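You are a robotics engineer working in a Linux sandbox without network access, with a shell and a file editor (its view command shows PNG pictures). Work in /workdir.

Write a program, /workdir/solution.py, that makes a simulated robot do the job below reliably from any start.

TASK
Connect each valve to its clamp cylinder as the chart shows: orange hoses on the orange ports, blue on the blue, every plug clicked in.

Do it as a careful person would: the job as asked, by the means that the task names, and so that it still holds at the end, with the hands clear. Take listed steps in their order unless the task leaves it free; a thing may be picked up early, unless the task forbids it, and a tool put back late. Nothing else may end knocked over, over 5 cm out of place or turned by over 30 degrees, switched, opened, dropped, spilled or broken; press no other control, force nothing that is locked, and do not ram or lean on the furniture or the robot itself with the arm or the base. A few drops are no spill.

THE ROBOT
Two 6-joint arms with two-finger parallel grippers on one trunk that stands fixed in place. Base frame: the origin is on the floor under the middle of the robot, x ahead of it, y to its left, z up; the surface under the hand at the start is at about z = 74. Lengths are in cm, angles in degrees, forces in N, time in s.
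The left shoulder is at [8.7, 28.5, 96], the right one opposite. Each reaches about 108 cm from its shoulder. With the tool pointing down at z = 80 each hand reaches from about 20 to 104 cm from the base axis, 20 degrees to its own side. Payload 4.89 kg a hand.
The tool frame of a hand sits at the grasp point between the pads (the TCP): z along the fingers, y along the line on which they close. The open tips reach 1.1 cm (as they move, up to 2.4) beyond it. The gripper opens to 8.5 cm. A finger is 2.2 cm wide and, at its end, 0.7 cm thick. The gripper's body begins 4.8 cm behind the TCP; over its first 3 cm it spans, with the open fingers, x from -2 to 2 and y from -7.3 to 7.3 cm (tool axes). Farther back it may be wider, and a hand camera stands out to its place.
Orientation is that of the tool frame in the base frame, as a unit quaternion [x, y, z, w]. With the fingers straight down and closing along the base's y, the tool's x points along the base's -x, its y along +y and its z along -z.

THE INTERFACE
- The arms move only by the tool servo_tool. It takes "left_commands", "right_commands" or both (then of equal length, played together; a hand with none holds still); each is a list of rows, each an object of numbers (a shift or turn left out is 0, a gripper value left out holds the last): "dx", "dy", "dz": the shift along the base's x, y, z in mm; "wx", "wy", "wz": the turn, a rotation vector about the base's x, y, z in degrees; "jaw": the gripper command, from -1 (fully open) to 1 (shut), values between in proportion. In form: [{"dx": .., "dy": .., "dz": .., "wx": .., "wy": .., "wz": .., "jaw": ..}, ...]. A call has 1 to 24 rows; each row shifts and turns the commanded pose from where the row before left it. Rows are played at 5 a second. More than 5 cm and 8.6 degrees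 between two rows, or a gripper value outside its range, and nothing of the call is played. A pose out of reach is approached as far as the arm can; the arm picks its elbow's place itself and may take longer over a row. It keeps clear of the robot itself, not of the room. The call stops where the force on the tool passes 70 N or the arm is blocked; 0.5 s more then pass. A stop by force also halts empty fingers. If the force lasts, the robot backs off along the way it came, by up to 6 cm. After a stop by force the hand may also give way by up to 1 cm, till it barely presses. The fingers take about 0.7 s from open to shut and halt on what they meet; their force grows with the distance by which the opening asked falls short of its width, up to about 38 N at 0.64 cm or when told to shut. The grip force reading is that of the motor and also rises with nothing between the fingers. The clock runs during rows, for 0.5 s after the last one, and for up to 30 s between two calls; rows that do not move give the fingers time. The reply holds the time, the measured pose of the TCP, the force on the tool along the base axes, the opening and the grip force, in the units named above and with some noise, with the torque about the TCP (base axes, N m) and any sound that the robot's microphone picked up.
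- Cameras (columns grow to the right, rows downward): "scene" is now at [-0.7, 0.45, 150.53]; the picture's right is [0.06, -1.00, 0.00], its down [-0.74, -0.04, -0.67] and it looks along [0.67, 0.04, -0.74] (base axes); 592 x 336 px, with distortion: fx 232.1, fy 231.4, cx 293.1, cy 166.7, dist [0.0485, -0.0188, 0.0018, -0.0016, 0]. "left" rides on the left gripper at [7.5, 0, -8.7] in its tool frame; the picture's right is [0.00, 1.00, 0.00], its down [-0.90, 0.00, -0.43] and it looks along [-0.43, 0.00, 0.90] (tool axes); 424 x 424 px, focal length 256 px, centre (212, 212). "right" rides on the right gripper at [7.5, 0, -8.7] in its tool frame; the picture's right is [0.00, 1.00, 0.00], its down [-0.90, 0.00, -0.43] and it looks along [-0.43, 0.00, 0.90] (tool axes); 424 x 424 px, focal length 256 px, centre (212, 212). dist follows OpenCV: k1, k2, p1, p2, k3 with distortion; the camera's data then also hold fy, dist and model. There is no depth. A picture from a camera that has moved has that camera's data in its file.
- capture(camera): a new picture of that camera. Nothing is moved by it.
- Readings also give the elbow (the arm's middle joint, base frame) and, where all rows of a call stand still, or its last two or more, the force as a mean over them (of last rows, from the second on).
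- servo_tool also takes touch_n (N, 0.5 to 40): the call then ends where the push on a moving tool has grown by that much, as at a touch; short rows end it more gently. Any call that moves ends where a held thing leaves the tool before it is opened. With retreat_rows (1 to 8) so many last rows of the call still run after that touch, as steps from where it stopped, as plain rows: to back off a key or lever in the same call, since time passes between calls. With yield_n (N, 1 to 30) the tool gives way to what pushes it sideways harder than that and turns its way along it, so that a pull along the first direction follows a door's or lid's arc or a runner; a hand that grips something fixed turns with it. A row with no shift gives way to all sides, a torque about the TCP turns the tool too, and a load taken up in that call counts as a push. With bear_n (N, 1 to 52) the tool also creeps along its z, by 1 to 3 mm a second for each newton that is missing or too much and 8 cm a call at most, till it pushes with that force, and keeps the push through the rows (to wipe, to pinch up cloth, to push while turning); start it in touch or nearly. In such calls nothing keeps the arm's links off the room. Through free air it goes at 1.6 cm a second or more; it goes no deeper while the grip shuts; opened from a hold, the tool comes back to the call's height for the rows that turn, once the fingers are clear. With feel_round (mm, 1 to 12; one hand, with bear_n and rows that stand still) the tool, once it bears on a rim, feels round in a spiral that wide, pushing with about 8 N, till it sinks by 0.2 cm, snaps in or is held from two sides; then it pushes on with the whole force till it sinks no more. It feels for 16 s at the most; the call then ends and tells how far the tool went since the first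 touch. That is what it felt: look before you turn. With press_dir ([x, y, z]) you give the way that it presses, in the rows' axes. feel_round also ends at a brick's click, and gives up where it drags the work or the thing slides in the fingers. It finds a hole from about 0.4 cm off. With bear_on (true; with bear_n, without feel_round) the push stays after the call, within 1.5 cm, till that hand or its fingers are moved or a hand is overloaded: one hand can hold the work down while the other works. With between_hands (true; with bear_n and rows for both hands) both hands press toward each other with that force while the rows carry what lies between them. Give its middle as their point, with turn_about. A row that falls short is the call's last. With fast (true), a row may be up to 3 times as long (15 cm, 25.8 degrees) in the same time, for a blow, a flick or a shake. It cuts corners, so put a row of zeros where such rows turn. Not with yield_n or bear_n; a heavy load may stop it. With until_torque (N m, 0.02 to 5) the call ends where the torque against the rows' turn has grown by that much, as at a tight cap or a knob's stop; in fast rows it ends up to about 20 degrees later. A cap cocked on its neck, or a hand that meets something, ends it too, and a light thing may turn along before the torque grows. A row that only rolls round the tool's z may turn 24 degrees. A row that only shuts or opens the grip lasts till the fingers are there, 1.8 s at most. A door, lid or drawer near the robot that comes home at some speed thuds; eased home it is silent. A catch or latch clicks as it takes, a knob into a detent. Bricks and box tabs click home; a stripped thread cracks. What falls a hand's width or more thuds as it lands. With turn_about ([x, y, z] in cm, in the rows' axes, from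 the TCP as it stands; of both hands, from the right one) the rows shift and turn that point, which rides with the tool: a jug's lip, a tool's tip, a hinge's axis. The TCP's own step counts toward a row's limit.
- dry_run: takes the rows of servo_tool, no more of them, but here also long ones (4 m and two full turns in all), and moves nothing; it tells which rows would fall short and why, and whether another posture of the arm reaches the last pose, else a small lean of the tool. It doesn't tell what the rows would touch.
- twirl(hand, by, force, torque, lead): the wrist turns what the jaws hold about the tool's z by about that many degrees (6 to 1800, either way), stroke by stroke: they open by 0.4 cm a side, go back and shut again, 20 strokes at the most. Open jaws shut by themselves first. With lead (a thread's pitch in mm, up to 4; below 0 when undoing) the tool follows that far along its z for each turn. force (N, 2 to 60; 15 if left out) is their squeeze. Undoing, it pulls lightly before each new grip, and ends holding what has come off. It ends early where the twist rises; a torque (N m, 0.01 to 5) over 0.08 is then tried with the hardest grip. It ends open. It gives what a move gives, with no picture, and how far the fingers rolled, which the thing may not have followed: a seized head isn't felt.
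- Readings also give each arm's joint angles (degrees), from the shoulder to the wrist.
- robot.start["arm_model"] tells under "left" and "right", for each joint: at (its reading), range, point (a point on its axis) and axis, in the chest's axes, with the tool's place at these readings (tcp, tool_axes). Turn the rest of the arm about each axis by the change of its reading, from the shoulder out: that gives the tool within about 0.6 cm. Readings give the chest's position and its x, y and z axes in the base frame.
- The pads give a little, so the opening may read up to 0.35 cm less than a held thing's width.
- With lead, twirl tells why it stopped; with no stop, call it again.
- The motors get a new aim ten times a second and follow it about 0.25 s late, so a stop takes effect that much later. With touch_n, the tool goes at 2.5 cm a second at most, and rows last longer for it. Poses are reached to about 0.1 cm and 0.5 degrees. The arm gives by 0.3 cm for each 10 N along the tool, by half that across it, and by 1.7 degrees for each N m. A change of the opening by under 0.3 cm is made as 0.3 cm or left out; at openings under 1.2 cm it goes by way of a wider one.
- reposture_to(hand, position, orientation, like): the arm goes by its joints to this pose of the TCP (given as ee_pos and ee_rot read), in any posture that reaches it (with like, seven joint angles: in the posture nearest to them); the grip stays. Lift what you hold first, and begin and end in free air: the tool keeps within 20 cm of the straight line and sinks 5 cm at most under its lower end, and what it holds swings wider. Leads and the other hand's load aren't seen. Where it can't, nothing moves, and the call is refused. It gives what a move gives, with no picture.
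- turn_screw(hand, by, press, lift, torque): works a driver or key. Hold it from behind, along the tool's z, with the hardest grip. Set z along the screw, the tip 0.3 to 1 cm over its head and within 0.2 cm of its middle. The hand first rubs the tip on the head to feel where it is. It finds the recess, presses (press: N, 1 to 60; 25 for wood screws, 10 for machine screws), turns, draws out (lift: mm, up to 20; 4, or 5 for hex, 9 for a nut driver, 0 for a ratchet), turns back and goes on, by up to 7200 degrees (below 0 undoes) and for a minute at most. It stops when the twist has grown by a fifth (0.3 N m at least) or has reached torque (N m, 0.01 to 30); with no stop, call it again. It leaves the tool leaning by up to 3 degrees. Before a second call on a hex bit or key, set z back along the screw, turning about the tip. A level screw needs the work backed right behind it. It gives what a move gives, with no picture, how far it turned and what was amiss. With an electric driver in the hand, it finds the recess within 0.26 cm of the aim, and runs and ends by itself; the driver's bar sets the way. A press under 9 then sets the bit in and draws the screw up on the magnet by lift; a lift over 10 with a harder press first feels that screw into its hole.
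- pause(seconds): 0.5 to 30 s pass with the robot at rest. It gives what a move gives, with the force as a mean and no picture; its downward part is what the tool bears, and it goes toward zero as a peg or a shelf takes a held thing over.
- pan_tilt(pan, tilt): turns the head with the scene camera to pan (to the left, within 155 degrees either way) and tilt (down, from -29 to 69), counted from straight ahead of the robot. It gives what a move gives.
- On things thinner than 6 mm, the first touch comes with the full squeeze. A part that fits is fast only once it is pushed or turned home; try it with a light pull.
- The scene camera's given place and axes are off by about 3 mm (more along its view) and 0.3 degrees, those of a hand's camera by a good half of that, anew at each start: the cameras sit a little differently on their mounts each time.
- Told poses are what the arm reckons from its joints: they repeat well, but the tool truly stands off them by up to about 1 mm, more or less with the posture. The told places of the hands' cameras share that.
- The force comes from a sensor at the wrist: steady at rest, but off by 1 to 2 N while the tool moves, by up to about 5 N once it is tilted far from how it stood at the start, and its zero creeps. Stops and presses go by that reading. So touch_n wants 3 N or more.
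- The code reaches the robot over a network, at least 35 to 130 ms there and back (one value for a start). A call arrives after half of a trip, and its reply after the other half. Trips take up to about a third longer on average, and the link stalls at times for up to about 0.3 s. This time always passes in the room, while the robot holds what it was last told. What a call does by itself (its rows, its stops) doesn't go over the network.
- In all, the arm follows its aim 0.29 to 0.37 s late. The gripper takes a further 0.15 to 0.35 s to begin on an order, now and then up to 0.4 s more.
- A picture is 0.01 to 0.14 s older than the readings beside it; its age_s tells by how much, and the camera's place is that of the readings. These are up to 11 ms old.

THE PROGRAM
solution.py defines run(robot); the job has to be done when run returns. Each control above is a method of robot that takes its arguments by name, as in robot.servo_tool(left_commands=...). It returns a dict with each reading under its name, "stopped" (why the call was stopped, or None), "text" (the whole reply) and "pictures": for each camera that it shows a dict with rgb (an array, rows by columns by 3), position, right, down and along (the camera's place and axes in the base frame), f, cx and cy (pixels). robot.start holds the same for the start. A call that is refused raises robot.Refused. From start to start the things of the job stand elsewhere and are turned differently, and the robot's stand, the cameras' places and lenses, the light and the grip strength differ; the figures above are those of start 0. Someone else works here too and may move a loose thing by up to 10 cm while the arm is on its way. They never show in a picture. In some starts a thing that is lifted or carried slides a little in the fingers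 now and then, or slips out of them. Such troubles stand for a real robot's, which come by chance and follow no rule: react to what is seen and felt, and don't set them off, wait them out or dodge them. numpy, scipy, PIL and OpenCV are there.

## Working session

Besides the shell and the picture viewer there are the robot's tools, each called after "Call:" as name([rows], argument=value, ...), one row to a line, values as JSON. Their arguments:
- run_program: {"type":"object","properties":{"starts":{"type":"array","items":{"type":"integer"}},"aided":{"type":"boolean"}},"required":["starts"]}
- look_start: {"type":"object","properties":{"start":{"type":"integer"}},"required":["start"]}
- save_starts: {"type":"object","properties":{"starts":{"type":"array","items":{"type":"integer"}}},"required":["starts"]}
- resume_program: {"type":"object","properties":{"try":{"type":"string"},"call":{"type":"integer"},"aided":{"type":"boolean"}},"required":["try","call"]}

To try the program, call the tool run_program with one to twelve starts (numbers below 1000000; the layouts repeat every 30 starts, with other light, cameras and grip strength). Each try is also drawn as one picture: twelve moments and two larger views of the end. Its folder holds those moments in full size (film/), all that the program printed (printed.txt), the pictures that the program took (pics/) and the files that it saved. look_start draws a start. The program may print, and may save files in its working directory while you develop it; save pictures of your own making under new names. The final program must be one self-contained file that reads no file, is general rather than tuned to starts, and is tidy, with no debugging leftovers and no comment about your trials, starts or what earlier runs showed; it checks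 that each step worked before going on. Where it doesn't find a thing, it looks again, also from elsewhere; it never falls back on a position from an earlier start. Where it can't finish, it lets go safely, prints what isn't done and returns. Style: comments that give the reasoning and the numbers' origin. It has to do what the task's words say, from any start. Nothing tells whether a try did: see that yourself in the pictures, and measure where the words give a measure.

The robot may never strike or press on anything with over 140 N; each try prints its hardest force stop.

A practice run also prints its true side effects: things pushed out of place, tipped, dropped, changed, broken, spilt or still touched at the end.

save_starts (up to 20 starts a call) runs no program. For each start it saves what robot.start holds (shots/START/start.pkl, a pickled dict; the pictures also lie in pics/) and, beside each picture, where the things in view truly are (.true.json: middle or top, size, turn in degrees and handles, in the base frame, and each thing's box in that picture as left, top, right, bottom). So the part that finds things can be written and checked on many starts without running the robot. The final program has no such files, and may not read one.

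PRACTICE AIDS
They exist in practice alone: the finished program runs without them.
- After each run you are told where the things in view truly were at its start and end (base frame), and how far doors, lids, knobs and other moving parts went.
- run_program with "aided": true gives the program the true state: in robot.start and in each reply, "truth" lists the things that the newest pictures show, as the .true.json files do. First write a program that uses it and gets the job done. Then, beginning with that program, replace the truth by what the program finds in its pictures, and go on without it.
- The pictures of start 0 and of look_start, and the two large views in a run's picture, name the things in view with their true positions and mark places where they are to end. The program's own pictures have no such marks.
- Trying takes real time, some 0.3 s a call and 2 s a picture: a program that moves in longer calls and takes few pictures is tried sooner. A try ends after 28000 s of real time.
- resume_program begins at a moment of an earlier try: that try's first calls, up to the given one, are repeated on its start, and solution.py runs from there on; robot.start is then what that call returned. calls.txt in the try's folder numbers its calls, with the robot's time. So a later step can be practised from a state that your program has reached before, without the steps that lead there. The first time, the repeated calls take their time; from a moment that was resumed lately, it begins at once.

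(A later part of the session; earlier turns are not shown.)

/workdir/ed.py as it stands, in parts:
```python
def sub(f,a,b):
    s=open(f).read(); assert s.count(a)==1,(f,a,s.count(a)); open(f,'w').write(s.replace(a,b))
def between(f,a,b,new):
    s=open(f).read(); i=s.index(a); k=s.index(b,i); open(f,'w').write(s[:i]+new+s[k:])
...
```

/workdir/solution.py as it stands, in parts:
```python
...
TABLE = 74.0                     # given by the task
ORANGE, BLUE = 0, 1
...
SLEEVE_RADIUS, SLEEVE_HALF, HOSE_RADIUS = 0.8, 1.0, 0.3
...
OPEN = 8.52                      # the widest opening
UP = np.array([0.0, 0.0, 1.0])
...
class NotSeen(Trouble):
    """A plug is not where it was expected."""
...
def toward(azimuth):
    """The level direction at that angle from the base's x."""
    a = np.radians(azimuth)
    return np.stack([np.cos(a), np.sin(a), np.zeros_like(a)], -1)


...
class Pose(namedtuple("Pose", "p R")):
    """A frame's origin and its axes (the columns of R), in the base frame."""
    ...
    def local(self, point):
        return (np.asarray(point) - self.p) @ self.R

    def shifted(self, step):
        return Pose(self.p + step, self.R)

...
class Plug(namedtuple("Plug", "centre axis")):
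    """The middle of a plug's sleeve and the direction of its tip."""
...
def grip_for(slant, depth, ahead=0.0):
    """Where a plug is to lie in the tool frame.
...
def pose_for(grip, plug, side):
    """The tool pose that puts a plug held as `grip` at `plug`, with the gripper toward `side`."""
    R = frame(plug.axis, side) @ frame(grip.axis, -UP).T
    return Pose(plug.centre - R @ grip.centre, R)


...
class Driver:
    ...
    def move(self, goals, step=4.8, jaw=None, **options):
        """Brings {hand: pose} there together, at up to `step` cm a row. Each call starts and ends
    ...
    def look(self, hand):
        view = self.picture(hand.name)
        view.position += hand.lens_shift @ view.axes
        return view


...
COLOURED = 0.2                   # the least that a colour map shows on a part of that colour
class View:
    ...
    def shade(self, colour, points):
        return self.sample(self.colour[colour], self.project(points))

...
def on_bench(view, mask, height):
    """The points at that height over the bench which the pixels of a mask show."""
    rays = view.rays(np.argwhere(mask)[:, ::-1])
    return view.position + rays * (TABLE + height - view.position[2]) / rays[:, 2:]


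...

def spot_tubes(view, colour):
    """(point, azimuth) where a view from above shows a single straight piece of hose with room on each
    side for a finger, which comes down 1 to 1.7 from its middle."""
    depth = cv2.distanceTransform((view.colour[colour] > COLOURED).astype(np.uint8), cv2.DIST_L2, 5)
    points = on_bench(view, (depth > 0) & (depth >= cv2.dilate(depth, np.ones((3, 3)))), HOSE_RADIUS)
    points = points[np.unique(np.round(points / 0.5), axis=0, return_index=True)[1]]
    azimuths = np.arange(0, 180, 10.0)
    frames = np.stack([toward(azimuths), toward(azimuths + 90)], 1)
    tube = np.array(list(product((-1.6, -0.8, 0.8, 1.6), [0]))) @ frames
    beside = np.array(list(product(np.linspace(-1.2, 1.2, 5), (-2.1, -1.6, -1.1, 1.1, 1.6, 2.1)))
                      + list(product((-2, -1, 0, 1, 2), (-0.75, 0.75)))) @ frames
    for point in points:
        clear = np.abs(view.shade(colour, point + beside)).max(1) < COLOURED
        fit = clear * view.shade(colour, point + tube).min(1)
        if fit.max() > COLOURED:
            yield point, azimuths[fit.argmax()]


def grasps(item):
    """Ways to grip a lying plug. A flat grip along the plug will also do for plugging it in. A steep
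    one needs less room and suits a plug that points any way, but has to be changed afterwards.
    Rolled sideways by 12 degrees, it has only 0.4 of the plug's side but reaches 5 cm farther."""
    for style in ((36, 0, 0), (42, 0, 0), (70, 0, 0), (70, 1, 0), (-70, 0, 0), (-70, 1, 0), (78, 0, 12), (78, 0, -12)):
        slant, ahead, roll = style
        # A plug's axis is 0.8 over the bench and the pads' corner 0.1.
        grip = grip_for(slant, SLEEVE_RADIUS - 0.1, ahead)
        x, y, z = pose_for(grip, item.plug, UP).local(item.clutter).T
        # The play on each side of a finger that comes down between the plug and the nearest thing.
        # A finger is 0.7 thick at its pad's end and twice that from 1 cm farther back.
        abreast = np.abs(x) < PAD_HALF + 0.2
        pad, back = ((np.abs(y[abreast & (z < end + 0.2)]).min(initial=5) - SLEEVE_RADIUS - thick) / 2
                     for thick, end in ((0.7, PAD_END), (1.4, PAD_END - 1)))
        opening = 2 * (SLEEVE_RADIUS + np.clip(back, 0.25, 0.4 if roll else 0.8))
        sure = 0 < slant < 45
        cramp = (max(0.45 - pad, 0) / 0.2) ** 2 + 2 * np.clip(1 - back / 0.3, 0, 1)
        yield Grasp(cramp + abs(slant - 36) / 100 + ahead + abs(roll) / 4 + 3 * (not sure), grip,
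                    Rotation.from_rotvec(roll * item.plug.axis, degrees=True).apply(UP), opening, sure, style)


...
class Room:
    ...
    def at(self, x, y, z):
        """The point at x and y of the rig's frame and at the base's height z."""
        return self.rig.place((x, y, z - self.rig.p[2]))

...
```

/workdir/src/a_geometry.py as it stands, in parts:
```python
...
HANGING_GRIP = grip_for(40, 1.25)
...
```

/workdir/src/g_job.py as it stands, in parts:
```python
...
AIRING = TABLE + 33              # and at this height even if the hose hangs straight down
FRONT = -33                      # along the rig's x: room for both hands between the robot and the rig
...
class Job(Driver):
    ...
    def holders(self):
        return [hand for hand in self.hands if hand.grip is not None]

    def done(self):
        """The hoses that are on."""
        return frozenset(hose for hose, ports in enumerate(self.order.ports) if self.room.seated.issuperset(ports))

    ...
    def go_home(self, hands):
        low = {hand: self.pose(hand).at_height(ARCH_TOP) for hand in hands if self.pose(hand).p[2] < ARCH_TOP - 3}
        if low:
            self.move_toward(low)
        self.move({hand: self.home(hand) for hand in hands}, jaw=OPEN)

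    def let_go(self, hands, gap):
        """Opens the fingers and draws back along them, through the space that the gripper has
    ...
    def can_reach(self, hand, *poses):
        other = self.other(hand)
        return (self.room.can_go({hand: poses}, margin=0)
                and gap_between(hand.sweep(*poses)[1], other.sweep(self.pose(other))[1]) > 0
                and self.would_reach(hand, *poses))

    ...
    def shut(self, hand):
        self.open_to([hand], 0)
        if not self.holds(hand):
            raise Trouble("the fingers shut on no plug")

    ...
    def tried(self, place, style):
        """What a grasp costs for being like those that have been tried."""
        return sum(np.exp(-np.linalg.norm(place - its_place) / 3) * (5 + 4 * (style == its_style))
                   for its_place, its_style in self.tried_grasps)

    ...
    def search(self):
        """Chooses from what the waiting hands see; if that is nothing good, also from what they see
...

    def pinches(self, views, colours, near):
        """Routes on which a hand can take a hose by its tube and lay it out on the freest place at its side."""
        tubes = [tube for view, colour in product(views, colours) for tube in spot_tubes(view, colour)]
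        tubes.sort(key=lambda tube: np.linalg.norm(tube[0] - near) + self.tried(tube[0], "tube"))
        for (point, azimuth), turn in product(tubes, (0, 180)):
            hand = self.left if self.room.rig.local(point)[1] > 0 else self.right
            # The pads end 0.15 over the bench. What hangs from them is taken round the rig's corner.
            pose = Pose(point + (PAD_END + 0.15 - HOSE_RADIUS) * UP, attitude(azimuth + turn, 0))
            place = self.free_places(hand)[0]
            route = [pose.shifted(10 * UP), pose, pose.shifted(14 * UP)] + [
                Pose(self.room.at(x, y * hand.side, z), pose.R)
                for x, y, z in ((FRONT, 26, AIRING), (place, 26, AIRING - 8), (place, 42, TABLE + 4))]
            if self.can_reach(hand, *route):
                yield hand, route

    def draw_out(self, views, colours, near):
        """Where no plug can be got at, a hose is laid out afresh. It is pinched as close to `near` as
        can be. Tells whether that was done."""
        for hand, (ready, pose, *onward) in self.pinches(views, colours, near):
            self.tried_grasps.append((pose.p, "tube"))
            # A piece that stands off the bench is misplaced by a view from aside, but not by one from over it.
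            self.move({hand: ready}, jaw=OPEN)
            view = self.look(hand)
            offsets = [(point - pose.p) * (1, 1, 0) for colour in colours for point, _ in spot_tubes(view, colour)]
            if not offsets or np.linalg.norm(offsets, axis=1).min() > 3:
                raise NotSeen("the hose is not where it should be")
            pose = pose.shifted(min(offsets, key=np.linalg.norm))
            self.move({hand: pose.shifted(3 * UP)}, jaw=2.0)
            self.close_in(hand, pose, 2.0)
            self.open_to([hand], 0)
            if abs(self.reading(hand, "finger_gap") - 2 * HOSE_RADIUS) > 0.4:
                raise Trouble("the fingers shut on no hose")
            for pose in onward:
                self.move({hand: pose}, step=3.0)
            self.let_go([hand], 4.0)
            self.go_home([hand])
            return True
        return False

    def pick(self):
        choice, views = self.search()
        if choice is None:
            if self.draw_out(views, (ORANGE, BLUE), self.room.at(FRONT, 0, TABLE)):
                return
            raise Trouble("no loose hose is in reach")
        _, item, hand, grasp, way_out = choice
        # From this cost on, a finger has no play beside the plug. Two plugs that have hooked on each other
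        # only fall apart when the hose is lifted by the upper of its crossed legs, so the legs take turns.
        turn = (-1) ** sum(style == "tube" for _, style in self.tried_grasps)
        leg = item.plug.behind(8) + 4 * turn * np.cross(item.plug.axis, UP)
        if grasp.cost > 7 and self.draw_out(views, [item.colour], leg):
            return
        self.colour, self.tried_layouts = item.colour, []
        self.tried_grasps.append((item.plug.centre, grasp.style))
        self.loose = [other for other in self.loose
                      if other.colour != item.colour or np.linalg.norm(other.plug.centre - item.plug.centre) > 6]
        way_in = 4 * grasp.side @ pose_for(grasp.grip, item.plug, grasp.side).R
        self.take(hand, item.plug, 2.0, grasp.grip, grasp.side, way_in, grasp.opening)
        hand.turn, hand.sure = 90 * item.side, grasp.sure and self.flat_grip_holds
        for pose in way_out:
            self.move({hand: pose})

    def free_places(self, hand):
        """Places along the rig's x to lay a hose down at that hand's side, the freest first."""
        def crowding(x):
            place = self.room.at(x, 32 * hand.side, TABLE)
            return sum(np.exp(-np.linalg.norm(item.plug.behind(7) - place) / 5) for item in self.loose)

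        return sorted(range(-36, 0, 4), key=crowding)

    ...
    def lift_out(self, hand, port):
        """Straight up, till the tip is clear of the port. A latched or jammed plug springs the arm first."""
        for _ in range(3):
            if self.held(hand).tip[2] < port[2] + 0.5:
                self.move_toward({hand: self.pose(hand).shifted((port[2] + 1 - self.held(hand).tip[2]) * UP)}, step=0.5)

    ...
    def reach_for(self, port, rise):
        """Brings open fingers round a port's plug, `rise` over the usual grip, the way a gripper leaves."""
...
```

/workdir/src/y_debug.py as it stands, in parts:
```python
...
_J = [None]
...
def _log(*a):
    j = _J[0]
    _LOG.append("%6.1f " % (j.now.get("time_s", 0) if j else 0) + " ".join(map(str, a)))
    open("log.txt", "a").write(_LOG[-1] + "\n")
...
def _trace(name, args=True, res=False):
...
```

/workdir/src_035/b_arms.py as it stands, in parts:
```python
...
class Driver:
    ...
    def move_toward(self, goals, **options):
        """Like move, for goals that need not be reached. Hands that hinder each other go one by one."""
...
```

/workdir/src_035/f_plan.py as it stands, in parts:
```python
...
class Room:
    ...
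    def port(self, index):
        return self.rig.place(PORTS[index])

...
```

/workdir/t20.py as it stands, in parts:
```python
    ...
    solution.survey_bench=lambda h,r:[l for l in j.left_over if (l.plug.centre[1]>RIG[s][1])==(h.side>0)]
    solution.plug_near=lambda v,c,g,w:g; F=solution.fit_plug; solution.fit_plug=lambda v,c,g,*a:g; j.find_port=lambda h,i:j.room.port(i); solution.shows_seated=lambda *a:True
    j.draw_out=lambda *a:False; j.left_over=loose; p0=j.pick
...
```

View /workdir/v/a.png

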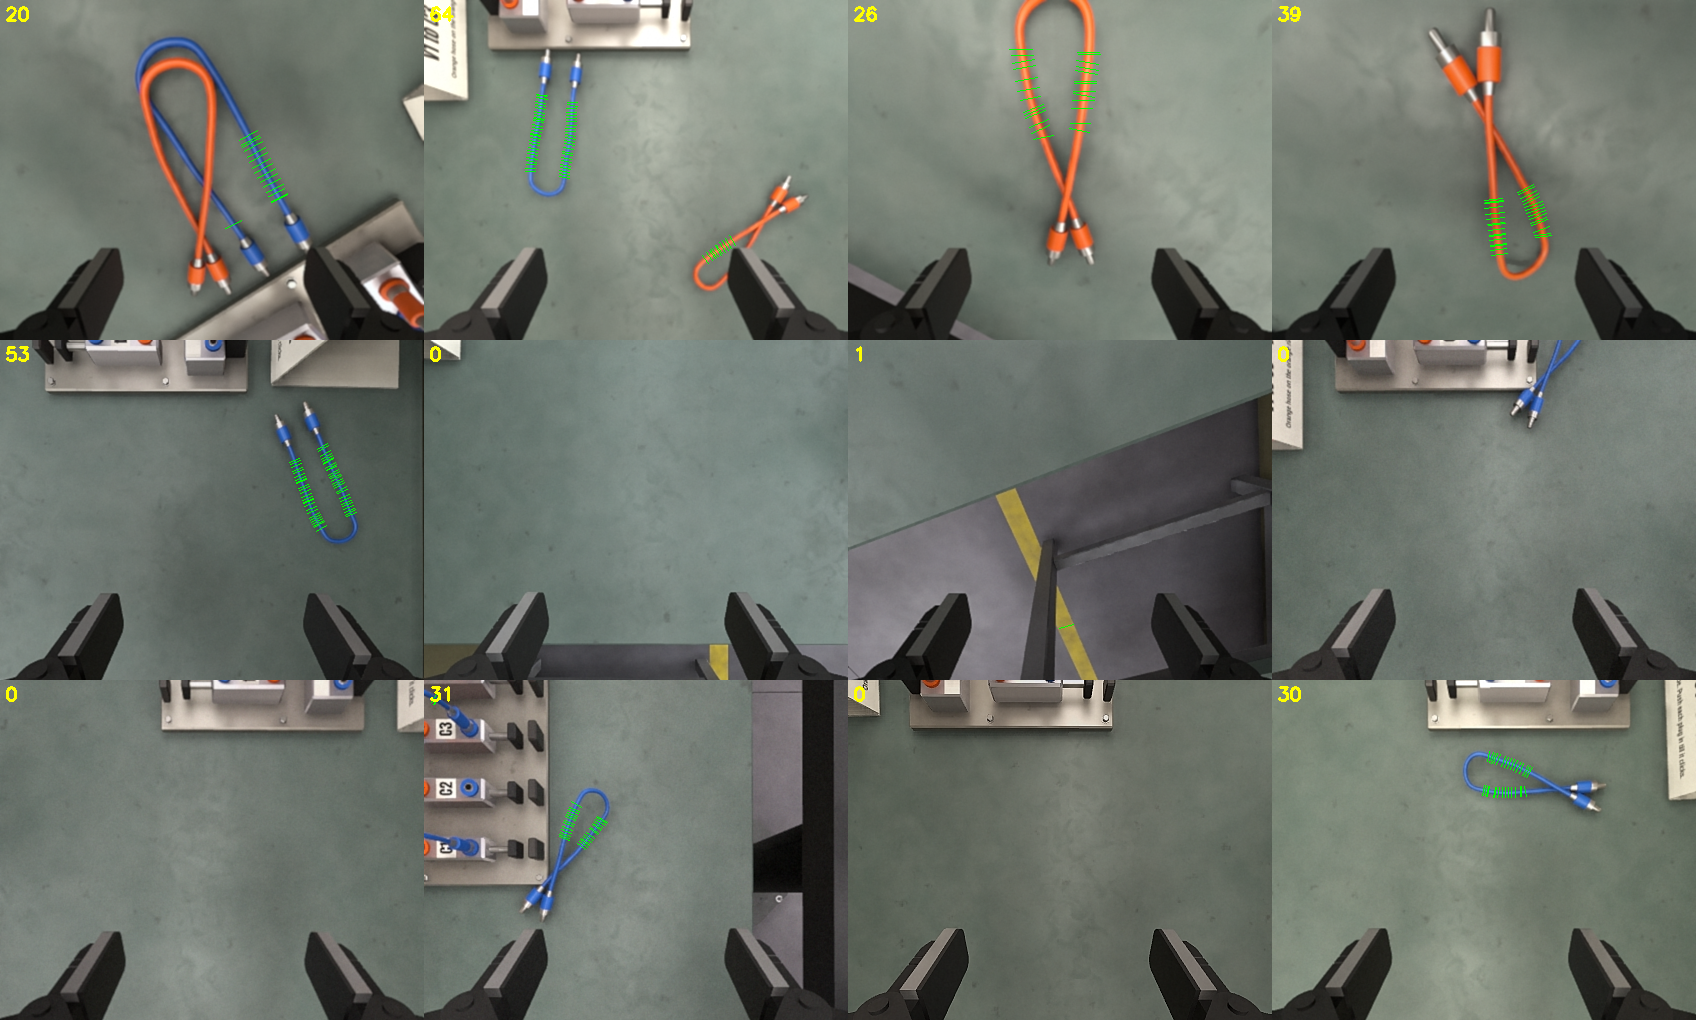

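```bash
cd /workdir && python - <<'EOF'
from ed import *
between(B,'def spot_tubes','def grasps','''def spot_tubes(view):
    """(point, direction) where a view from above shows a single straight piece of hose with room on
    each side for a finger, which comes down 1 to 1.7 from its middle."""
    azimuths = np.arange(0, 180, 10.0)
    frames = np.stack([toward(azimuths), toward(azimuths + 90)], 1)
    tube = np.array(list(product((-1.6, -0.8, 0.8, 1.6), [0]))) @ frames
    beside = np.array(list(product(np.linspace(-1.2, 1.2, 5), (-2.1, -1.6, -1.1, 1.1, 1.6, 2.1)))
                      + list(product((-2, -1, 0, 1, 2), (-0.75, 0.75)))) @ frames
    for colour in (ORANGE, BLUE):
        depth = cv2.distanceTransform((view.colour[colour] > COLOURED).astype(np.uint8), cv2.DIST_L2, 5)
        points = on_bench(view, (depth > 0) & (depth >= cv2.dilate(depth, np.ones((3, 3)))), HOSE_RADIUS)
        for point in points[np.unique(np.round(points / 0.5), axis=0, return_index=True)[1]]:
            clear = np.abs(view.shade(colour, point + beside)).max(1) < COLOURED
            fit = clear * view.shade(colour, point + tube).min(1)
            if fit.max() > COLOURED:
                yield point, frames[fit.argmax(), 0]


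''')
between(G,'    def pinches(','            self.move({hand: pose.shifted(3 * UP)}','''    def pinches(self, views, near, within):
        """Routes on which a hand can take a hose by its tube and lay it out on the freest place at its side.
        The fingers come straight down if they can; leaning along the tube, they reach farther."""
        tubes = [tube for view in views for tube in spot_tubes(view) if np.linalg.norm(tube[0] - near) < within]
        tubes.sort(key=lambda tube: np.linalg.norm(tube[0] - near) + self.tried(tube[0], "tube"))
        for slant, (point, direction), way in product((90, 60), tubes, (-1, 1)):
            hand = self.left if self.room.rig.local(point)[1] > 0 else self.right
            # The pads end 0.12 over the bench. What hangs from them is taken round the rig's corner.
            pose = pose_for(grip_for(slant, HOSE_RADIUS - 0.12, -0.25), Plug(point, way * direction), UP)
            place = self.free_places(hand)[0]
            route = [pose.shifted(10 * UP), pose, pose.shifted(14 * UP)] + [
                Pose(self.room.at(x, y * hand.side, z), pose.R)
                for x, y, z in ((FRONT, 26, AIRING), (place, 26, AIRING - 8), (place, 42, TABLE + 4))]
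            if self.can_reach(hand, *route):
                yield hand, point, route

    def draw_out(self, views, near, within):
        """Where no plug can be got at, a hose is laid out afresh. It is pinched as close to `near` as
        can be. Tells whether that was done."""
        for hand, point, (ready, pose, *onward) in self.pinches(views, near, within):
            self.tried_grasps.append((point, "tube"))
            # A piece that stands off the bench is misplaced by a view from aside, but not by one along it.
            self.move({hand: ready}, jaw=OPEN)
            offsets = [seen - point for seen, _ in spot_tubes(self.look(hand))]
            if not offsets or np.linalg.norm(offsets, axis=1).min() > 3:
                raise NotSeen("the hose is not where it should be")
            pose = pose.shifted(min(offsets, key=np.linalg.norm))
''')
sub(G,'self.draw_out(views, (ORANGE, BLUE), self.room.at(FRONT, 0, TABLE))','self.draw_out(views, self.room.at(FRONT, 0, TABLE), 70)')
sub(G,'self.draw_out(views, [item.colour], leg)','self.draw_out(views, leg, 10)')
EOF
./build.sh src/y_debug.py && sed -n '/    def pinches/,/    def free_places/p' src/g_job.py && python - <<'EOF'
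from off import *
from solution import *
for s in (90,60):
    p=pose_for(grip_for(s,.18,-.25),Plug(np.array([60,0,74.3]),-toward(30.)),UP); print(p.p,Rotation.from_matrix(p.R).as_euler('ZYX',degrees=True),p.place([(1.1,0,2.35),(-1.1,0,2.35)]))
EOF
cat src/z_faults.py src/z_f2.py; python t20.py 29 7
```

```text
    def pinches(self, views, near, within):
        """Routes on which a hand can take a hose by its tube and lay it out on the freest place at its side.
        The fingers come straight down if they can; leaning along the tube, they reach farther."""
        tubes = [tube for view in views for tube in spot_tubes(view) if np.linalg.norm(tube[0] - near) < within]
        tubes.sort(key=lambda tube: np.linalg.norm(tube[0] - near) + self.tried(tube[0], "tube"))
        for slant, (point, direction), way in product((90, 60), tubes, (-1, 1)):
            hand = self.left if self.room.rig.local(point)[1] > 0 else self.right
            # The pads end 0.12 over the bench. What hangs from them is taken round the rig's corner.
            pose = pose_for(grip_for(slant, HOSE_RADIUS - 0.12, -0.25), Plug(point, way * direction), UP)
            place = self.free_places(hand)[0]
            route = [pose.shifted(10 * UP), pose, pose.shifted(14 * UP)] + [
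                Pose(self.room.at(x, y * hand.side, z), pose.R)
                for x, y, z in ((FRONT, 26, AIRING), (place, 26, AIRING - 8), (place, 42, TABLE + 4))]
            if self.can_reach(hand, *route):
                yield hand, point, route

    def draw_out(self, views, near, within):
        """Where no plug can be got at, a hose is laid out afresh. It is pinched as close to `near` as
        can be. Tells whether that was done."""
        for hand, point, (ready, pose, *onward) in self.pinches(views, near, within):
            self.tried_grasps.append((point, "tube"))
            # A piece that stands off the bench is misplaced by a view from aside, but not by one along it.
            self.move({hand: ready}, jaw=OPEN)
            offsets = [seen - point for seen, _ in spot_tubes(self.look(hand))]
            if not offsets or np.linalg.norm(offsets, axis=1).min() > 3:
                raise NotSeen("the hose is not where it should be")
            pose = pose.shifted(min(offsets, key=np.linalg.norm))
            self.move({hand: pose.shifted(3 * UP)}, jaw=2.0)
            self.close_in(hand, pose, 2.0)
            self.open_to([hand], 0)
            if abs(self.reading(hand, "finger_gap") - 2 * HOSE_RADIUS) > 0.4:
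                raise Trouble("the fingers shut on no hose")
            for pose in onward:
                self.move({hand: pose}, step=3.0)
            self.let_go([hand], 4.0)
            self.go_home([hand])
            return True
        return False

    def pick(self):
        choice, views = self.search()
        if choice is None:
            if self.draw_out(views, self.room.at(FRONT, 0, TABLE), 70):
                return
            raise Trouble("no loose hose is in reach")
        _, item, hand, grasp, way_out = choice
        # From this cost on, a finger has no play beside the plug. Two plugs that have hooked on each other
        # only fall apart when the hose is lifted by the upper of its crossed legs, so the legs take turns.
        turn = (-1) ** sum(style == "tube" for _, style in self.tried_grasps)
        leg = item.plug.behind(8) + 4 * turn * np.cross(item.plug.axis, UP)
        if grasp.cost > 7 and self.draw_out(views, leg, 10):
            return
        self.colour, self.tried_layouts = item.colour, []
        self.tried_grasps.append((item.plug.centre, grasp.style))
        self.loose = [other for other in self.loose
                      if other.colour != item.colour or np.linalg.norm(other.plug.centre - item.plug.centre) > 6]
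        way_in = 4 * grasp.side @ pose_for(grasp.grip, item.plug, grasp.side).R
        self.take(hand, item.plug, 2.0, grasp.grip, grasp.side, way_in, grasp.opening)
        hand.turn, hand.sure = 90 * item.side, grasp.sure and self.flat_grip_holds
        for pose in way_out:
            self.move({hand: pose})

    def free_places(self, hand):
[60.    0.   76.47] [-150.    0.  180.] [[59.05 -0.55 74.12]
 [60.95  0.55 74.12]]
[60.89  0.51 76.71] [-150.  -30.  180.] [[59.05 -0.55 75.22]
 [60.7   0.4  74.12]]


# ======== fault injection (practice only)
_FAULTY = [False]; _FIRED = set()
def _due(self, name, count):
    if _FAULTY[0] and name not in _FIRED and len(self.done()) == count:
        _FIRED.add(name); _log("FAULT", name); return True
_pk1 = Job.pick
def _pk(self):
    _pk1(self)
    if _due(self, "drop after pick", 1): self.open_to(self.holders(), 4.0)
Job.pick = _pk
_pi1 = Job.plug_in
def _pi2(self, hand, end, port):
    second = any(e.port in self.room.seated for e in self.ends.values())
    if not second and _due(self, "slip at hover", 3): self.open_to([hand], 3.0)
    if second and _due(self, "second slips", 5): self.open_to([hand], 3.0)
    if second and _due(self, "second fails", 2):
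        hand.sure = False; self.failed_ends.append((hand, end)); raise Trouble("injected")
    _pi1(self, hand, end, port)
Job.plug_in = _pi2
_cn1 = Job.connect
def _cn(self):
    if _due(self, "lay down", 0): return self.free_hands()
    _cn1(self)
Job.connect = _cn
_run1 = run
def run(robot):
    global _LIMIT
    _FAULTY[0] = round(robot.start["left_ee_pos"][0], 2) in _WITH
    _LIMIT = 2200 if _FAULTY[0] else 1600
    _run1(robot)
_WITH = (61.5, 63.21, 53.12, 52.93)

_pi1 = Job.plug_in; _FIRED=[0]
def _pi2(self, hand, end, port):
    first = [h for h, e in self.ends.items() if e.port in self.room.seated]
    if first and _FIRED[0] != len(self.done()):
        _FIRED[0] = len(self.done()); _log("FAULT first slips"); self.open_to(first, 3.0)
    _pi1(self, hand, end, port)
Job.plug_in = _pi2Traceback (most recent call last):
  File "/workdir/t20.py", line 34, in <module>
    j.pick=pick; t=time.time(); j.work(); print(s,RIG[s],len(loose),'done',len(j.done()),j.now['time_s'],round(time.time()-t,1))
                                ~~~~~~^^
  File "/workdir/solution.py", line 1586, in work
    self.step()
    ~~~~~~~~~^^
  File "/workdir/solution.py", line 1713, in _st
    return _st0(self)
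  File "/workdir/solution.py", line 1571, in step
    self.inspect()
    ~~~~~~~~~~~~^^
  File "/workdir/solution.py", line 1717, in _in
    before = set(self.room.seated); _log("inspect"); _in0(self); _log("  INSPECT unseen", before - self.room.seated)
                                                     ~~~~^^^^^^
  File "/workdir/solution.py", line 1479, in inspect
    ports = fit_rig(view, self.room.rig, 0.3, 0.1, (5, 3, 2))[0].place(PORTS)
            ~~~~~~~^^^^^^^^^^^^^^^^^^^^^^^^^^^^^^^^^^^^^^^^^^
  File "/workdir/solution.py", line 571, in fit_rig
    near = dot(outward, unit(view.position - rig.place(PORTS))[:, None]) > 0
                             ^^^^^^^^^^^^^
AttributeError: 'Hand' object has no attribute 'position'
```

```bash
cd /workdir && sed -i 's/solution.shows_seated=lambda \*a:True/solution.shows_seated=lambda *a:True; solution.fit_rig=lambda v,r,*a:(r,0)/' t20.py && python t20.py 29 7 && cat > src/z_f3.py <<'EOF'


# ======== fault injection (practice only)
for _n in ("feel_for",): _trace(_n, True)
_FIRED = set(); _MODE = [0]
_ss0 = shows_seated
_BLIND = [[]]
def shows_seated(view, colour, port):
    j = _J[0]
    if any(np.linalg.norm((j.room.port(k) - port)[:2]) < 1.5 for k in _BLIND[0]): return False
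    return _ss0(view, colour, port)
_st1 = Job.step
def _st2(self):
    _J[0] = self
    if not self.holders() and _MODE[0]:
        n = len(self.done())
        if n == 1 and "tilt" not in _FIRED:
            _FIRED.add("tilt"); _log("FAULT tilted pinch")
            global product
            p0 = product
            product = lambda *a, **k: p0((60,), *a[1:]) if a and isinstance(a[0], tuple) and a[0] == (90, 60) else p0(*a, **k)
            try:
                _, views = self.search(); return self.draw_out(views, self.room.at(-10, 30 * (-1) ** _MODE[0], TABLE), 70)
            finally: product = p0
        if n == 3 + _MODE[0] and "pull" not in _FIRED:
            _FIRED.add("pull"); port = sorted(self.room.seated)[-_MODE[0] if _MODE[0] % 2 else _MODE[0]]; _log("FAULT pull", port)
            hand, end = self.reach_for(port, 0); self.shut(hand); hand.grip = HANGING_GRIP
            if _MODE[0] == 3:
                self.move_toward({hand: self.pose(hand).shifted(2.0 * UP)}, step=0.3); self.move_toward({hand: self.pose(hand).shifted(-1.2 * UP)}, step=0.3, touch_n=5)
            else:
                self.lift_out(hand, self.room.port(port)); self.move_toward({hand: self.pose(hand).shifted(1.5 * UP + 2 * toward(end.lean))})
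            self.let_go([hand], 3.2); self.go_home([hand]); self.failed_ends = []; return
        if n == 8 and "blind" not in _FIRED:
            _FIRED.add("blind"); _BLIND[0] = [(1, 10), (4, 13), (3, 12)][_MODE[0] - 1]; _log("FAULT blind", _BLIND[0])
    return _st1(self)
Job.step = _st2
_run1 = run
def run(robot):
    _MODE[0] = _MODES.get(tuple(round(v) for v in robot.start["pictures"]["left"]["position"][:2]), 0)
    print("mode", _MODE[0])
    _run1(robot)
EOF
python - <<'EOF'
import json
M={}
for s,m in ((59,0),(58,0),(53,0),(49,1),(51,2),(54,3)):
    p=json.load(open(f'/workdir/runs/035_start{s}/pics/000_left.json'))['position']; print(s,p); M[tuple(round(v) for v in p[:2])]=m
open('/workdir/src/z_f3.py','a').write(f'_MODES = {M}\n')
EOF
./build.sh "src/y_debug.py src/z_f3.py" && python -c "import solution"
```

```text
29 [85.  5.] 15 done 8 689.6000000000004 8.2
   l1w0x0(-25.4,70) l0w1x1(-1.4,42) l0w1x0(0.5,36) l1w1x0(0.7,36) r0w1x0(0.1,36) l1w0x1(5.2,42) r0w1x0(0.7,36) r1w0x0(9.3,78)
7 [90. -0.] 16 done 8 616.7999999999998 1.7
   r1w1x1(-1.4,36) l0w1x0(0.6,36) r1w1x0(0.1,36) l0w0x0(1.1,36) r0w0x0(1.1,36) l1w1x0(0.1,36) r0w0x0(1.5,36) r1w0x0(1.2,36)
59 [45.27, 27.07, 113.7]
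58 [51.04, 34.42, 115.32]
53 [46.27, 15.77, 118.62]
49 [43.82, 22.74, 113.43]
51 [59.11, 27.86, 113.26]
54 [46.27, 32.93, 117.93]
```

Call:
run_program(starts=[59,58,53,49,51,54])

```text
start 59: the program ran to its end; ended at 917 s after 533 calls; force stops 0; side effects: none; picture: runs/036_start59/film.png
truly, at the start (base frame, cm): orange air hose middle [65.3, -29.5, 74.4]; orange hose plug middle [56.0, -22.9, 74.8], turned 42.0 degrees; orange hose plug middle [60.9, -18.9, 74.8], turned 35.0 degrees; blue air hose middle [54.3, 34.1, 74.4]; blue hose plug middle [49.3, 24.0, 74.8], turned 165.0 degrees; blue hose plug middle [53.7, 22.9, 74.8], turned 165.0 degrees; orange air hose middle [65.1, 41.3, 74.4]; orange hose plug middle [61.5, 30.6, 74.8], turned 173.0 degrees; orange hose plug middle [66.1, 30.1, 74.8], turned 173.0 degrees; blue air hose middle [68.0, -8.7, 78.6]; blue hose plug middle [70.0, -19.7, 75.0], turned 21.0 degrees; blue hose plug middle [77.7, -14.7, 75.2], turned 37.0 degrees; orange air hose middle [84.1, -30.2, 74.4]; orange hose plug middle [77.7, -21.0, 74.8], turned 23.0 degrees; orange hose plug middle [81.9, -19.2, 74.8], turned 23.0 degrees; blue air hose middle [84.1, 40.5, 74.4]
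truly, at the end (base frame, cm): orange air hose middle [79.8, 2.7, 90.4]; orange hose plug middle [84.9, -4.3, 80.1], turned 180.0 degrees; orange hose plug middle [75.8, 9.0, 80.1], turned 180.0 degrees; blue air hose middle [77.5, -6.3, 89.8]; blue hose plug middle [84.9, -0.5, 80.1], turned -5.0 degrees; blue hose plug middle [69.3, -7.0, 80.2], turned 61.0 degrees; orange air hose middle [80.9, 9.5, 90.1]; orange hose plug middle [84.9, 17.9, 80.1], turned 30.0 degrees; orange hose plug middle [75.8, 1.0, 80.1], turned 79.0 degrees; blue air hose middle [77.7, 7.8, 89.7]; blue hose plug middle [84.9, 14.3, 80.1], turned -133.0 degrees; blue hose plug middle [69.2, 1.0, 80.1], turned -132.0 degrees; orange air hose middle [79.4, -0.9, 90.6]; orange hose plug middle [84.9, 3.1, 80.1], turned -180.0 degrees; orange hose plug middle [75.8, -7.0, 80.1], turned -108.0 degrees; blue air hose middle [76.9, 9.8, 89.8]
mode 0
The chart shows V1 to C3, V2 to C1, V3 to C4, V4 to C2
Trouble: the plug is not where it should be
All eight hoses are on, every plug clicked in.
done 8 sounds []

start 58: the program ran to its end; ended at 1437 s after 920 calls; force stops 0; side effects: none; picture: runs/036_start58/film.png
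truly, at the start (base frame, cm): orange air hose middle [40.9, -30.5, 74.4]; orange hose plug middle [42.3, -19.4, 74.8], turned -19.0 degrees; orange hose plug middle [46.7, -20.9, 74.8], turned -19.0 degrees; blue air hose middle [49.6, 32.2, 74.4]; blue hose plug middle [43.9, 22.7, 74.8], turned 162.0 degrees; blue hose plug middle [47.8, 21.1, 74.8], turned 160.0 degrees; orange air hose middle [67.9, 30.7, 75.2]; orange hose plug middle [61.1, 22.2, 74.9], turned -47.0 degrees; orange hose plug middle [63.2, 21.1, 74.9], turned -18.0 degrees; blue air hose middle [51.1, -31.8, 74.4]; blue hose plug middle [52.1, -20.6, 74.8], turned -17.0 degrees; blue hose plug middle [56.5, -22.0, 74.8], turned -17.0 degrees; orange air hose middle [59.8, -32.5, 74.4]; orange hose plug middle [61.1, -21.3, 74.8], turned -19.0 degrees; orange hose plug middle [65.5, -22.8, 74.8], turned -18.0 degrees; blue air hose middle [70.8, 30.9, 74.4]
truly, at the end (base frame, cm): orange air hose middle [70.4, -5.9, 90.5]; orange hose plug middle [65.8, -12.0, 80.1], turned 76.0 degrees; orange hose plug middle [74.9, -1.9, 80.1], turned 16.0 degrees; blue air hose middle [68.4, 1.4, 89.8]; blue hose plug middle [74.9, 9.2, 80.2], turned 15.0 degrees; blue hose plug middle [59.2, -4.0, 80.1], turned 62.0 degrees; orange air hose middle [69.8, -3.0, 90.6]; orange hose plug middle [74.9, -9.3, 80.1], turned -89.0 degrees; orange hose plug middle [65.9, 4.0, 80.2], turned 1.0 degrees; blue air hose middle [67.2, -7.2, 90.2]; blue hose plug middle [74.9, -5.5, 80.1], turned 172.0 degrees; blue hose plug middle [59.2, -12.0, 80.1], turned -180.0 degrees; orange air hose middle [69.7, 8.5, 90.9]; orange hose plug middle [74.9, 5.5, 80.1], turned 135.0 degrees; orange hose plug middle [65.8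, 12.0, 80.1], turned 162.0 degrees; blue air hose middle [65.8, -5.6, 89.1]
mode 0
The chart shows V1 to C3, V2 to C1, V3 to C4, V4 to C2
Trouble: the plug did not click in
Trouble: the hose is not where it should be
All eight hoses are on, every plug clicked in.
done 8 sounds []

start 53: the program ran to its end; ended at 856 s after 473 calls; force stops 0; side effects: none; picture: runs/036_start53/film.png
truly, at the start (base frame, cm): orange air hose middle [54.9, -38.1, 74.4]; orange hose plug middle [54.4, -26.9, 74.8], turned -9.0 degrees; orange hose plug middle [59.0, -27.6, 74.8], turned -9.0 degrees; blue air hose middle [48.1, 25.9, 74.4]; blue hose plug middle [48.2, 14.7, 74.8], turned -167.0 degrees; blue hose plug middle [52.7, 15.7, 74.8], turned -167.0 degrees; orange air hose middle [67.0, 27.7, 74.4]; orange hose plug middle [68.2, 16.6, 74.8], turned -162.0 degrees; orange hose plug middle [72.6, 18.0, 74.8], turned -162.0 degrees; blue air hose middle [67.9, -38.5, 74.4]; blue hose plug middle [68.7, -27.3, 74.8], turned -16.0 degrees; blue hose plug middle [73.1, -28.6, 74.8], turned -16.0 degrees; orange air hose middle [79.6, -37.6, 74.4]; orange hose plug middle [77.8, -26.5, 74.8], turned -3.0 degrees; orange hose plug middle [82.4, -26.7, 74.8], turned -3.0 degrees; blue air hose middle [78.5, 32.5, 74.4]
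truly, at the end (base frame, cm): orange air hose middle [79.7, -7.0, 90.4]; orange hose plug middle [84.9, -14.3, 80.1], turned -180.0 degrees; orange hose plug middle [75.8, -1.0, 80.2], turned -178.0 degrees; blue air hose middle [78.1, -3.4, 89.8]; blue hose plug middle [84.9, 4.3, 80.1], turned 16.0 degrees; blue hose plug middle [69.2, -9.0, 80.1], turned 45.0 degrees; orange air hose middle [81.5, -1.3, 90.0]; orange hose plug middle [84.9, 7.9, 80.1], turned 31.0 degrees; orange hose plug middle [75.8, -9.0, 80.1], turned 91.0 degrees; blue air hose middle [77.4, -1.2, 87.7]; blue hose plug middle [84.9, -3.1, 80.1], turned 135.0 degrees; blue hose plug middle [69.3, 7.0, 80.2], turned 171.0 degrees; orange air hose middle [78.9, -10.8, 89.8]; orange hose plug middle [84.9, -6.9, 80.1], turned -179.0 degrees; orange hose plug middle [75.8, -17.0, 80.1], turned -112.0 degrees; blue air hose middle [76.8, -14.2, 90.4]
mode 0
The chart shows V1 to C3, V2 to C1, V3 to C4, V4 to C2
Trouble: the plug is not where it should be
All eight hoses are on, every plug clicked in.
done 8 sounds []

start 49: the program ran to its end; ended at 2435 s after 1403 calls; force stops 0; side effects: none; picture: runs/036_start49/film.png
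truly, at the start (base frame, cm): orange air hose middle [60.1, -27.1, 74.4]; orange hose plug middle [52.0, -19.2, 74.8], turned 34.0 degrees; orange hose plug middle [55.8, -16.7, 74.8], turned 34.0 degrees; blue air hose middle [59.8, 34.1, 74.4]; blue hose plug middle [54.3, 24.3, 74.8], turned 163.0 degrees; blue hose plug middle [58.7, 22.9, 74.8], turned 163.0 degrees; orange air hose middle [67.1, 43.1, 74.4]; orange hose plug middle [68.0, 31.9, 74.8], turned -164.0 degrees; orange hose plug middle [72.4, 33.2, 74.8], turned -164.0 degrees; blue air hose middle [69.3, -27.4, 74.4]; blue hose plug middle [66.6, -16.5, 74.8], turned 2.0 degrees; blue hose plug middle [71.2, -16.3, 74.8], turned 2.0 degrees; orange air hose middle [82.3, -33.2, 74.5]; orange hose plug middle [76.1, -23.6, 74.8], turned 20.0 degrees; orange hose plug middle [81.6, -22.0, 74.8], turned 17.0 degrees; blue air hose middle [80.3, 44.1, 74.4]
truly, at the end (base frame, cm): orange air hose middle [80.2, 14.0, 91.0]; blue air hose middle [76.9, 11.1, 90.1]; blue hose plug middle [84.9, 6.9, 80.1], turned -2.0 degrees; blue hose plug middle [69.2, 17.0, 80.1], turned 45.0 degrees; orange air hose middle [81.8, 2.4, 88.9]; orange hose plug middle [82.0, -0.6, 79.7], turned -73.0 degrees; orange hose plug middle [75.8, 8.9, 80.2], turned -30.0 degrees; blue air hose middle [77.4, -4.3, 90.4]; blue hose plug middle [69.2, -7.0, 80.1], turned 57.0 degrees; orange air hose middle [79.9, -1.6, 90.8]; blue air hose middle [79.1, 5.7, 89.2]; blue hose plug middle [69.3, 1.0, 80.2], turned 54.0 degrees; orange air hose middle [82.3, 8.2, 89.6]; orange hose plug middle [84.9, 17.9, 80.1], turned 1.0 degrees; blue air hose middle [79.7, -3.9, 91.0]; blue hose plug middle [78.3, -8.0, 78.8], turned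 55.0 degrees
mode 1
The chart shows V1 to C3, V2 to C1, V3 to C4, V4 to C2
Trouble: the plug did not click in
Trouble: the plug is not where it should be
Trouble: the plug is not where it should be
Trouble: the plug is not where it should be
Trouble: the plug slipped out of the right hand
Trouble: no loose hose is in reach
Trouble: no loose hose is in reach
Trouble: no loose hose is in reach
Trouble: no loose hose is in reach
Trouble: no loose hose is in reach
Trouble: no loose hose is in reach
EXC _Stop('time')
done 6 sounds ['thud', 'thud', 'thud']

start 51: the program ran to its end; ended at 2431 s after 1364 calls; force stops 0; side effects: orange hose a is still touched; orange hose b is still touched; picture: runs/036_start51/film.png
truly, at the start (base frame, cm): orange air hose middle [45.7, -25.4, 74.4]; orange hose plug middle [47.9, -14.4, 74.8], turned -23.0 degrees; orange hose plug middle [52.2, -16.2, 74.8], turned -23.0 degrees; blue air hose middle [56.1, 28.3, 74.4]; blue hose plug middle [47.5, 21.1, 74.8], turned 142.0 degrees; blue hose plug middle [51.1, 18.2, 74.8], turned 142.0 degrees; orange air hose middle [64.8, 34.7, 74.4]; orange hose plug middle [61.8, 24.0, 74.8], turned 175.0 degrees; orange hose plug middle [64.9, 23.5, 74.8], turned 171.0 degrees; blue air hose middle [63.4, -34.7, 74.4]; blue hose plug middle [62.2, -23.5, 74.8], turned -6.0 degrees; blue hose plug middle [66.8, -24.0, 74.8], turned -6.0 degrees; orange air hose middle [71.9, -35.2, 74.4]; orange hose plug middle [71.2, -24.0, 74.8], turned -8.0 degrees; orange hose plug middle [75.7, -24.6, 74.8], turned -8.0 degrees; blue air hose middle [77.3, 38.7, 74.8]
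truly, at the end (base frame, cm): orange air hose middle [69.5, 9.5, 112.0]; orange hose plug middle [63.8, 7.8, 101.3], turned -11.0 degrees; orange hose plug middle [75.9, 12.4, 101.6], turned 33.0 degrees; blue air hose middle [73.8, 1.0, 87.0]; blue hose plug middle [80.0, 9.4, 80.2], turned 30.0 degrees; blue hose plug middle [64.2, -4.0, 80.1], turned 19.0 degrees; orange air hose middle [75.0, -2.9, 90.5]; orange hose plug middle [70.8, 4.0, 80.1], turned -179.0 degrees; orange hose plug middle [79.9, -9.3, 80.1], turned 91.0 degrees; blue air hose middle [71.2, -8.3, 90.4]; blue hose plug middle [79.8, -5.5, 80.2], turned -167.0 degrees; blue hose plug middle [64.2, -12.0, 80.1], turned -169.0 degrees; orange air hose middle [75.7, 3.3, 88.5]; orange hose plug middle [70.8, -4.0, 80.1], turned 66.0 degrees; orange hose plug middle [79.9, 12.8, 80.2], turned 122.0 degrees; blue air hose middle [72.1, -4.5, 89.5]
mode 2
The chart shows V1 to C3, V2 to C1, V3 to C4, V4 to C2
Trouble: the plug did not click in
Trouble: the plug is not where it should be
Trouble: a move ended early: stopped in row 14 (left hand): the force on the tool changed by as much as was asked; the commanded pose now lies on the row's line, as far along as the tool got
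Trouble: a move ended early: stopped in row 14 (left hand): the force on the tool changed by as much as was asked; the commanded pose now lies on the row's line, as far along as the tool got
Trouble: a move ended early: stopped in row 14 (left hand): the force on the tool changed by as much as was asked; the commanded pose now lies on the row's line, as far along as the tool got
Trouble: a move ended early: stopped in row 14 (left hand): the force on the tool changed by as much as was asked; the commanded pose now lies on the row's line, as far along as the tool got
Trouble: a move ended early: stopped in row 15 (left hand): the force on the tool changed by as much as was asked; the commanded pose now lies on the row's line, as far along as the tool got
Trouble: a move ended early: stopped in row 13 (left hand): the force on the tool changed by as much as was asked; the commanded pose now lies on the row's line, as far along as the tool got
Trouble: the plug did not click in
Trouble: the plug did not click in
Trouble: the plug did not click in
Trouble: the plug did not click in
Trouble: the plug did not click in
Trouble: the plug did not click in
Trouble: the plug did not click in
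Trouble: the plug did not click in
EXC _Stop('time')
done 7 sounds ['pop', 'pop', 'pop']

start 54: the program ran to its end; ended at 2248 s after 1314 calls; force stops 0; side effects: none; picture: runs/036_start54/film.png
truly, at the start (base frame, cm): orange air hose middle [38.8, -18.2, 74.4]; orange hose plug middle [42.2, -7.5, 74.8], turned -29.0 degrees; orange hose plug middle [46.2, -9.7, 74.8], turned -29.0 degrees; blue air hose middle [39.1, 25.0, 74.4]; blue hose plug middle [41.4, 14.0, 74.8], turned -156.0 degrees; blue hose plug middle [45.6, 15.8, 74.8], turned -156.0 degrees; orange air hose middle [65.2, 38.5, 74.4]; orange hose plug middle [63.1, 27.5, 74.8], turned -179.0 degrees; orange hose plug middle [67.7, 27.5, 74.8], turned -179.0 degrees; blue air hose middle [54.5, -28.0, 74.4]; blue hose plug middle [53.2, -16.8, 74.8], turned -6.0 degrees; blue hose plug middle [57.8, -17.3, 74.8], turned -5.0 degrees; orange air hose middle [74.4, -33.5, 74.4]; orange hose plug middle [70.6, -22.9, 74.8], turned 8.0 degrees; orange hose plug middle [75.2, -22.3, 74.8], turned 8.0 degrees; blue air hose middle [75.8, 39.4, 74.4]
truly, at the end (base frame, cm): orange air hose middle [75.9, 2.8, 90.5]; orange hose plug middle [79.9, -4.3, 80.1], turned 92.0 degrees; orange hose plug middle [70.8, 9.0, 80.1], turned -179.0 degrees; blue air hose middle [71.0, -3.4, 90.3]; blue hose plug middle [64.2, -7.0, 80.1], turned -175.0 degrees; blue hose plug middle [79.9, -0.5, 80.1], turned -167.0 degrees; orange air hose middle [75.2, -0.3, 90.5]; orange hose plug middle [79.9, 3.1, 80.1], turned 39.0 degrees; blue air hose middle [72.2, 12.1, 90.2]; blue hose plug middle [79.9, 6.9, 80.1], turned 136.0 degrees; blue hose plug middle [64.2, 17.0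, 80.1], turned 166.0 degrees; orange air hose middle [75.5, 14.2, 90.9]; orange hose plug middle [79.9, 10.5, 80.1], turned 135.0 degrees; orange hose plug middle [70.8, 17.0, 80.1], turned 132.0 degrees; blue air hose middle [74.2, 5.3, 88.8]; blue hose plug middle [80.0, 14.3, 80.2], turned 43.0 degrees
mode 3
The chart shows V1 to C3, V2 to C1, V3 to C4, V4 to C2
Trouble: the plug is not where it should be
Trouble: the plug did not click in
Trouble: a move ended early: stopped in row 8 (left hand): the force on the tool changed by as much as was asked (hand on the other arm); the commanded pose now lies on the row's line, as far along as the tool got
Trouble: no loose hose is in reach
Trouble: no loose hose is in reach
Trouble: no loose hose is in reach
Trouble: no loose hose is in reach
Trouble: no loose hose is in reach
Trouble: no loose hose is in reach
Trouble: no loose hose is in reach
Trouble: no loose hose is in reach
Trouble: no loose hose is in reach
Trouble: no loose hose is in reach
Trouble: no loose hose is in reach
Trouble: no loose hose is in reach
Trouble: no loose hose is in reach
Trouble: no loose hose is in reach
Trouble: no loose hose is in reach
Trouble: no loose hose is in reach
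Trouble: no loose hose is in reach
Trouble: no loose hose is in reach
Not connected: orange V1 to C3
done 7 sounds []
```

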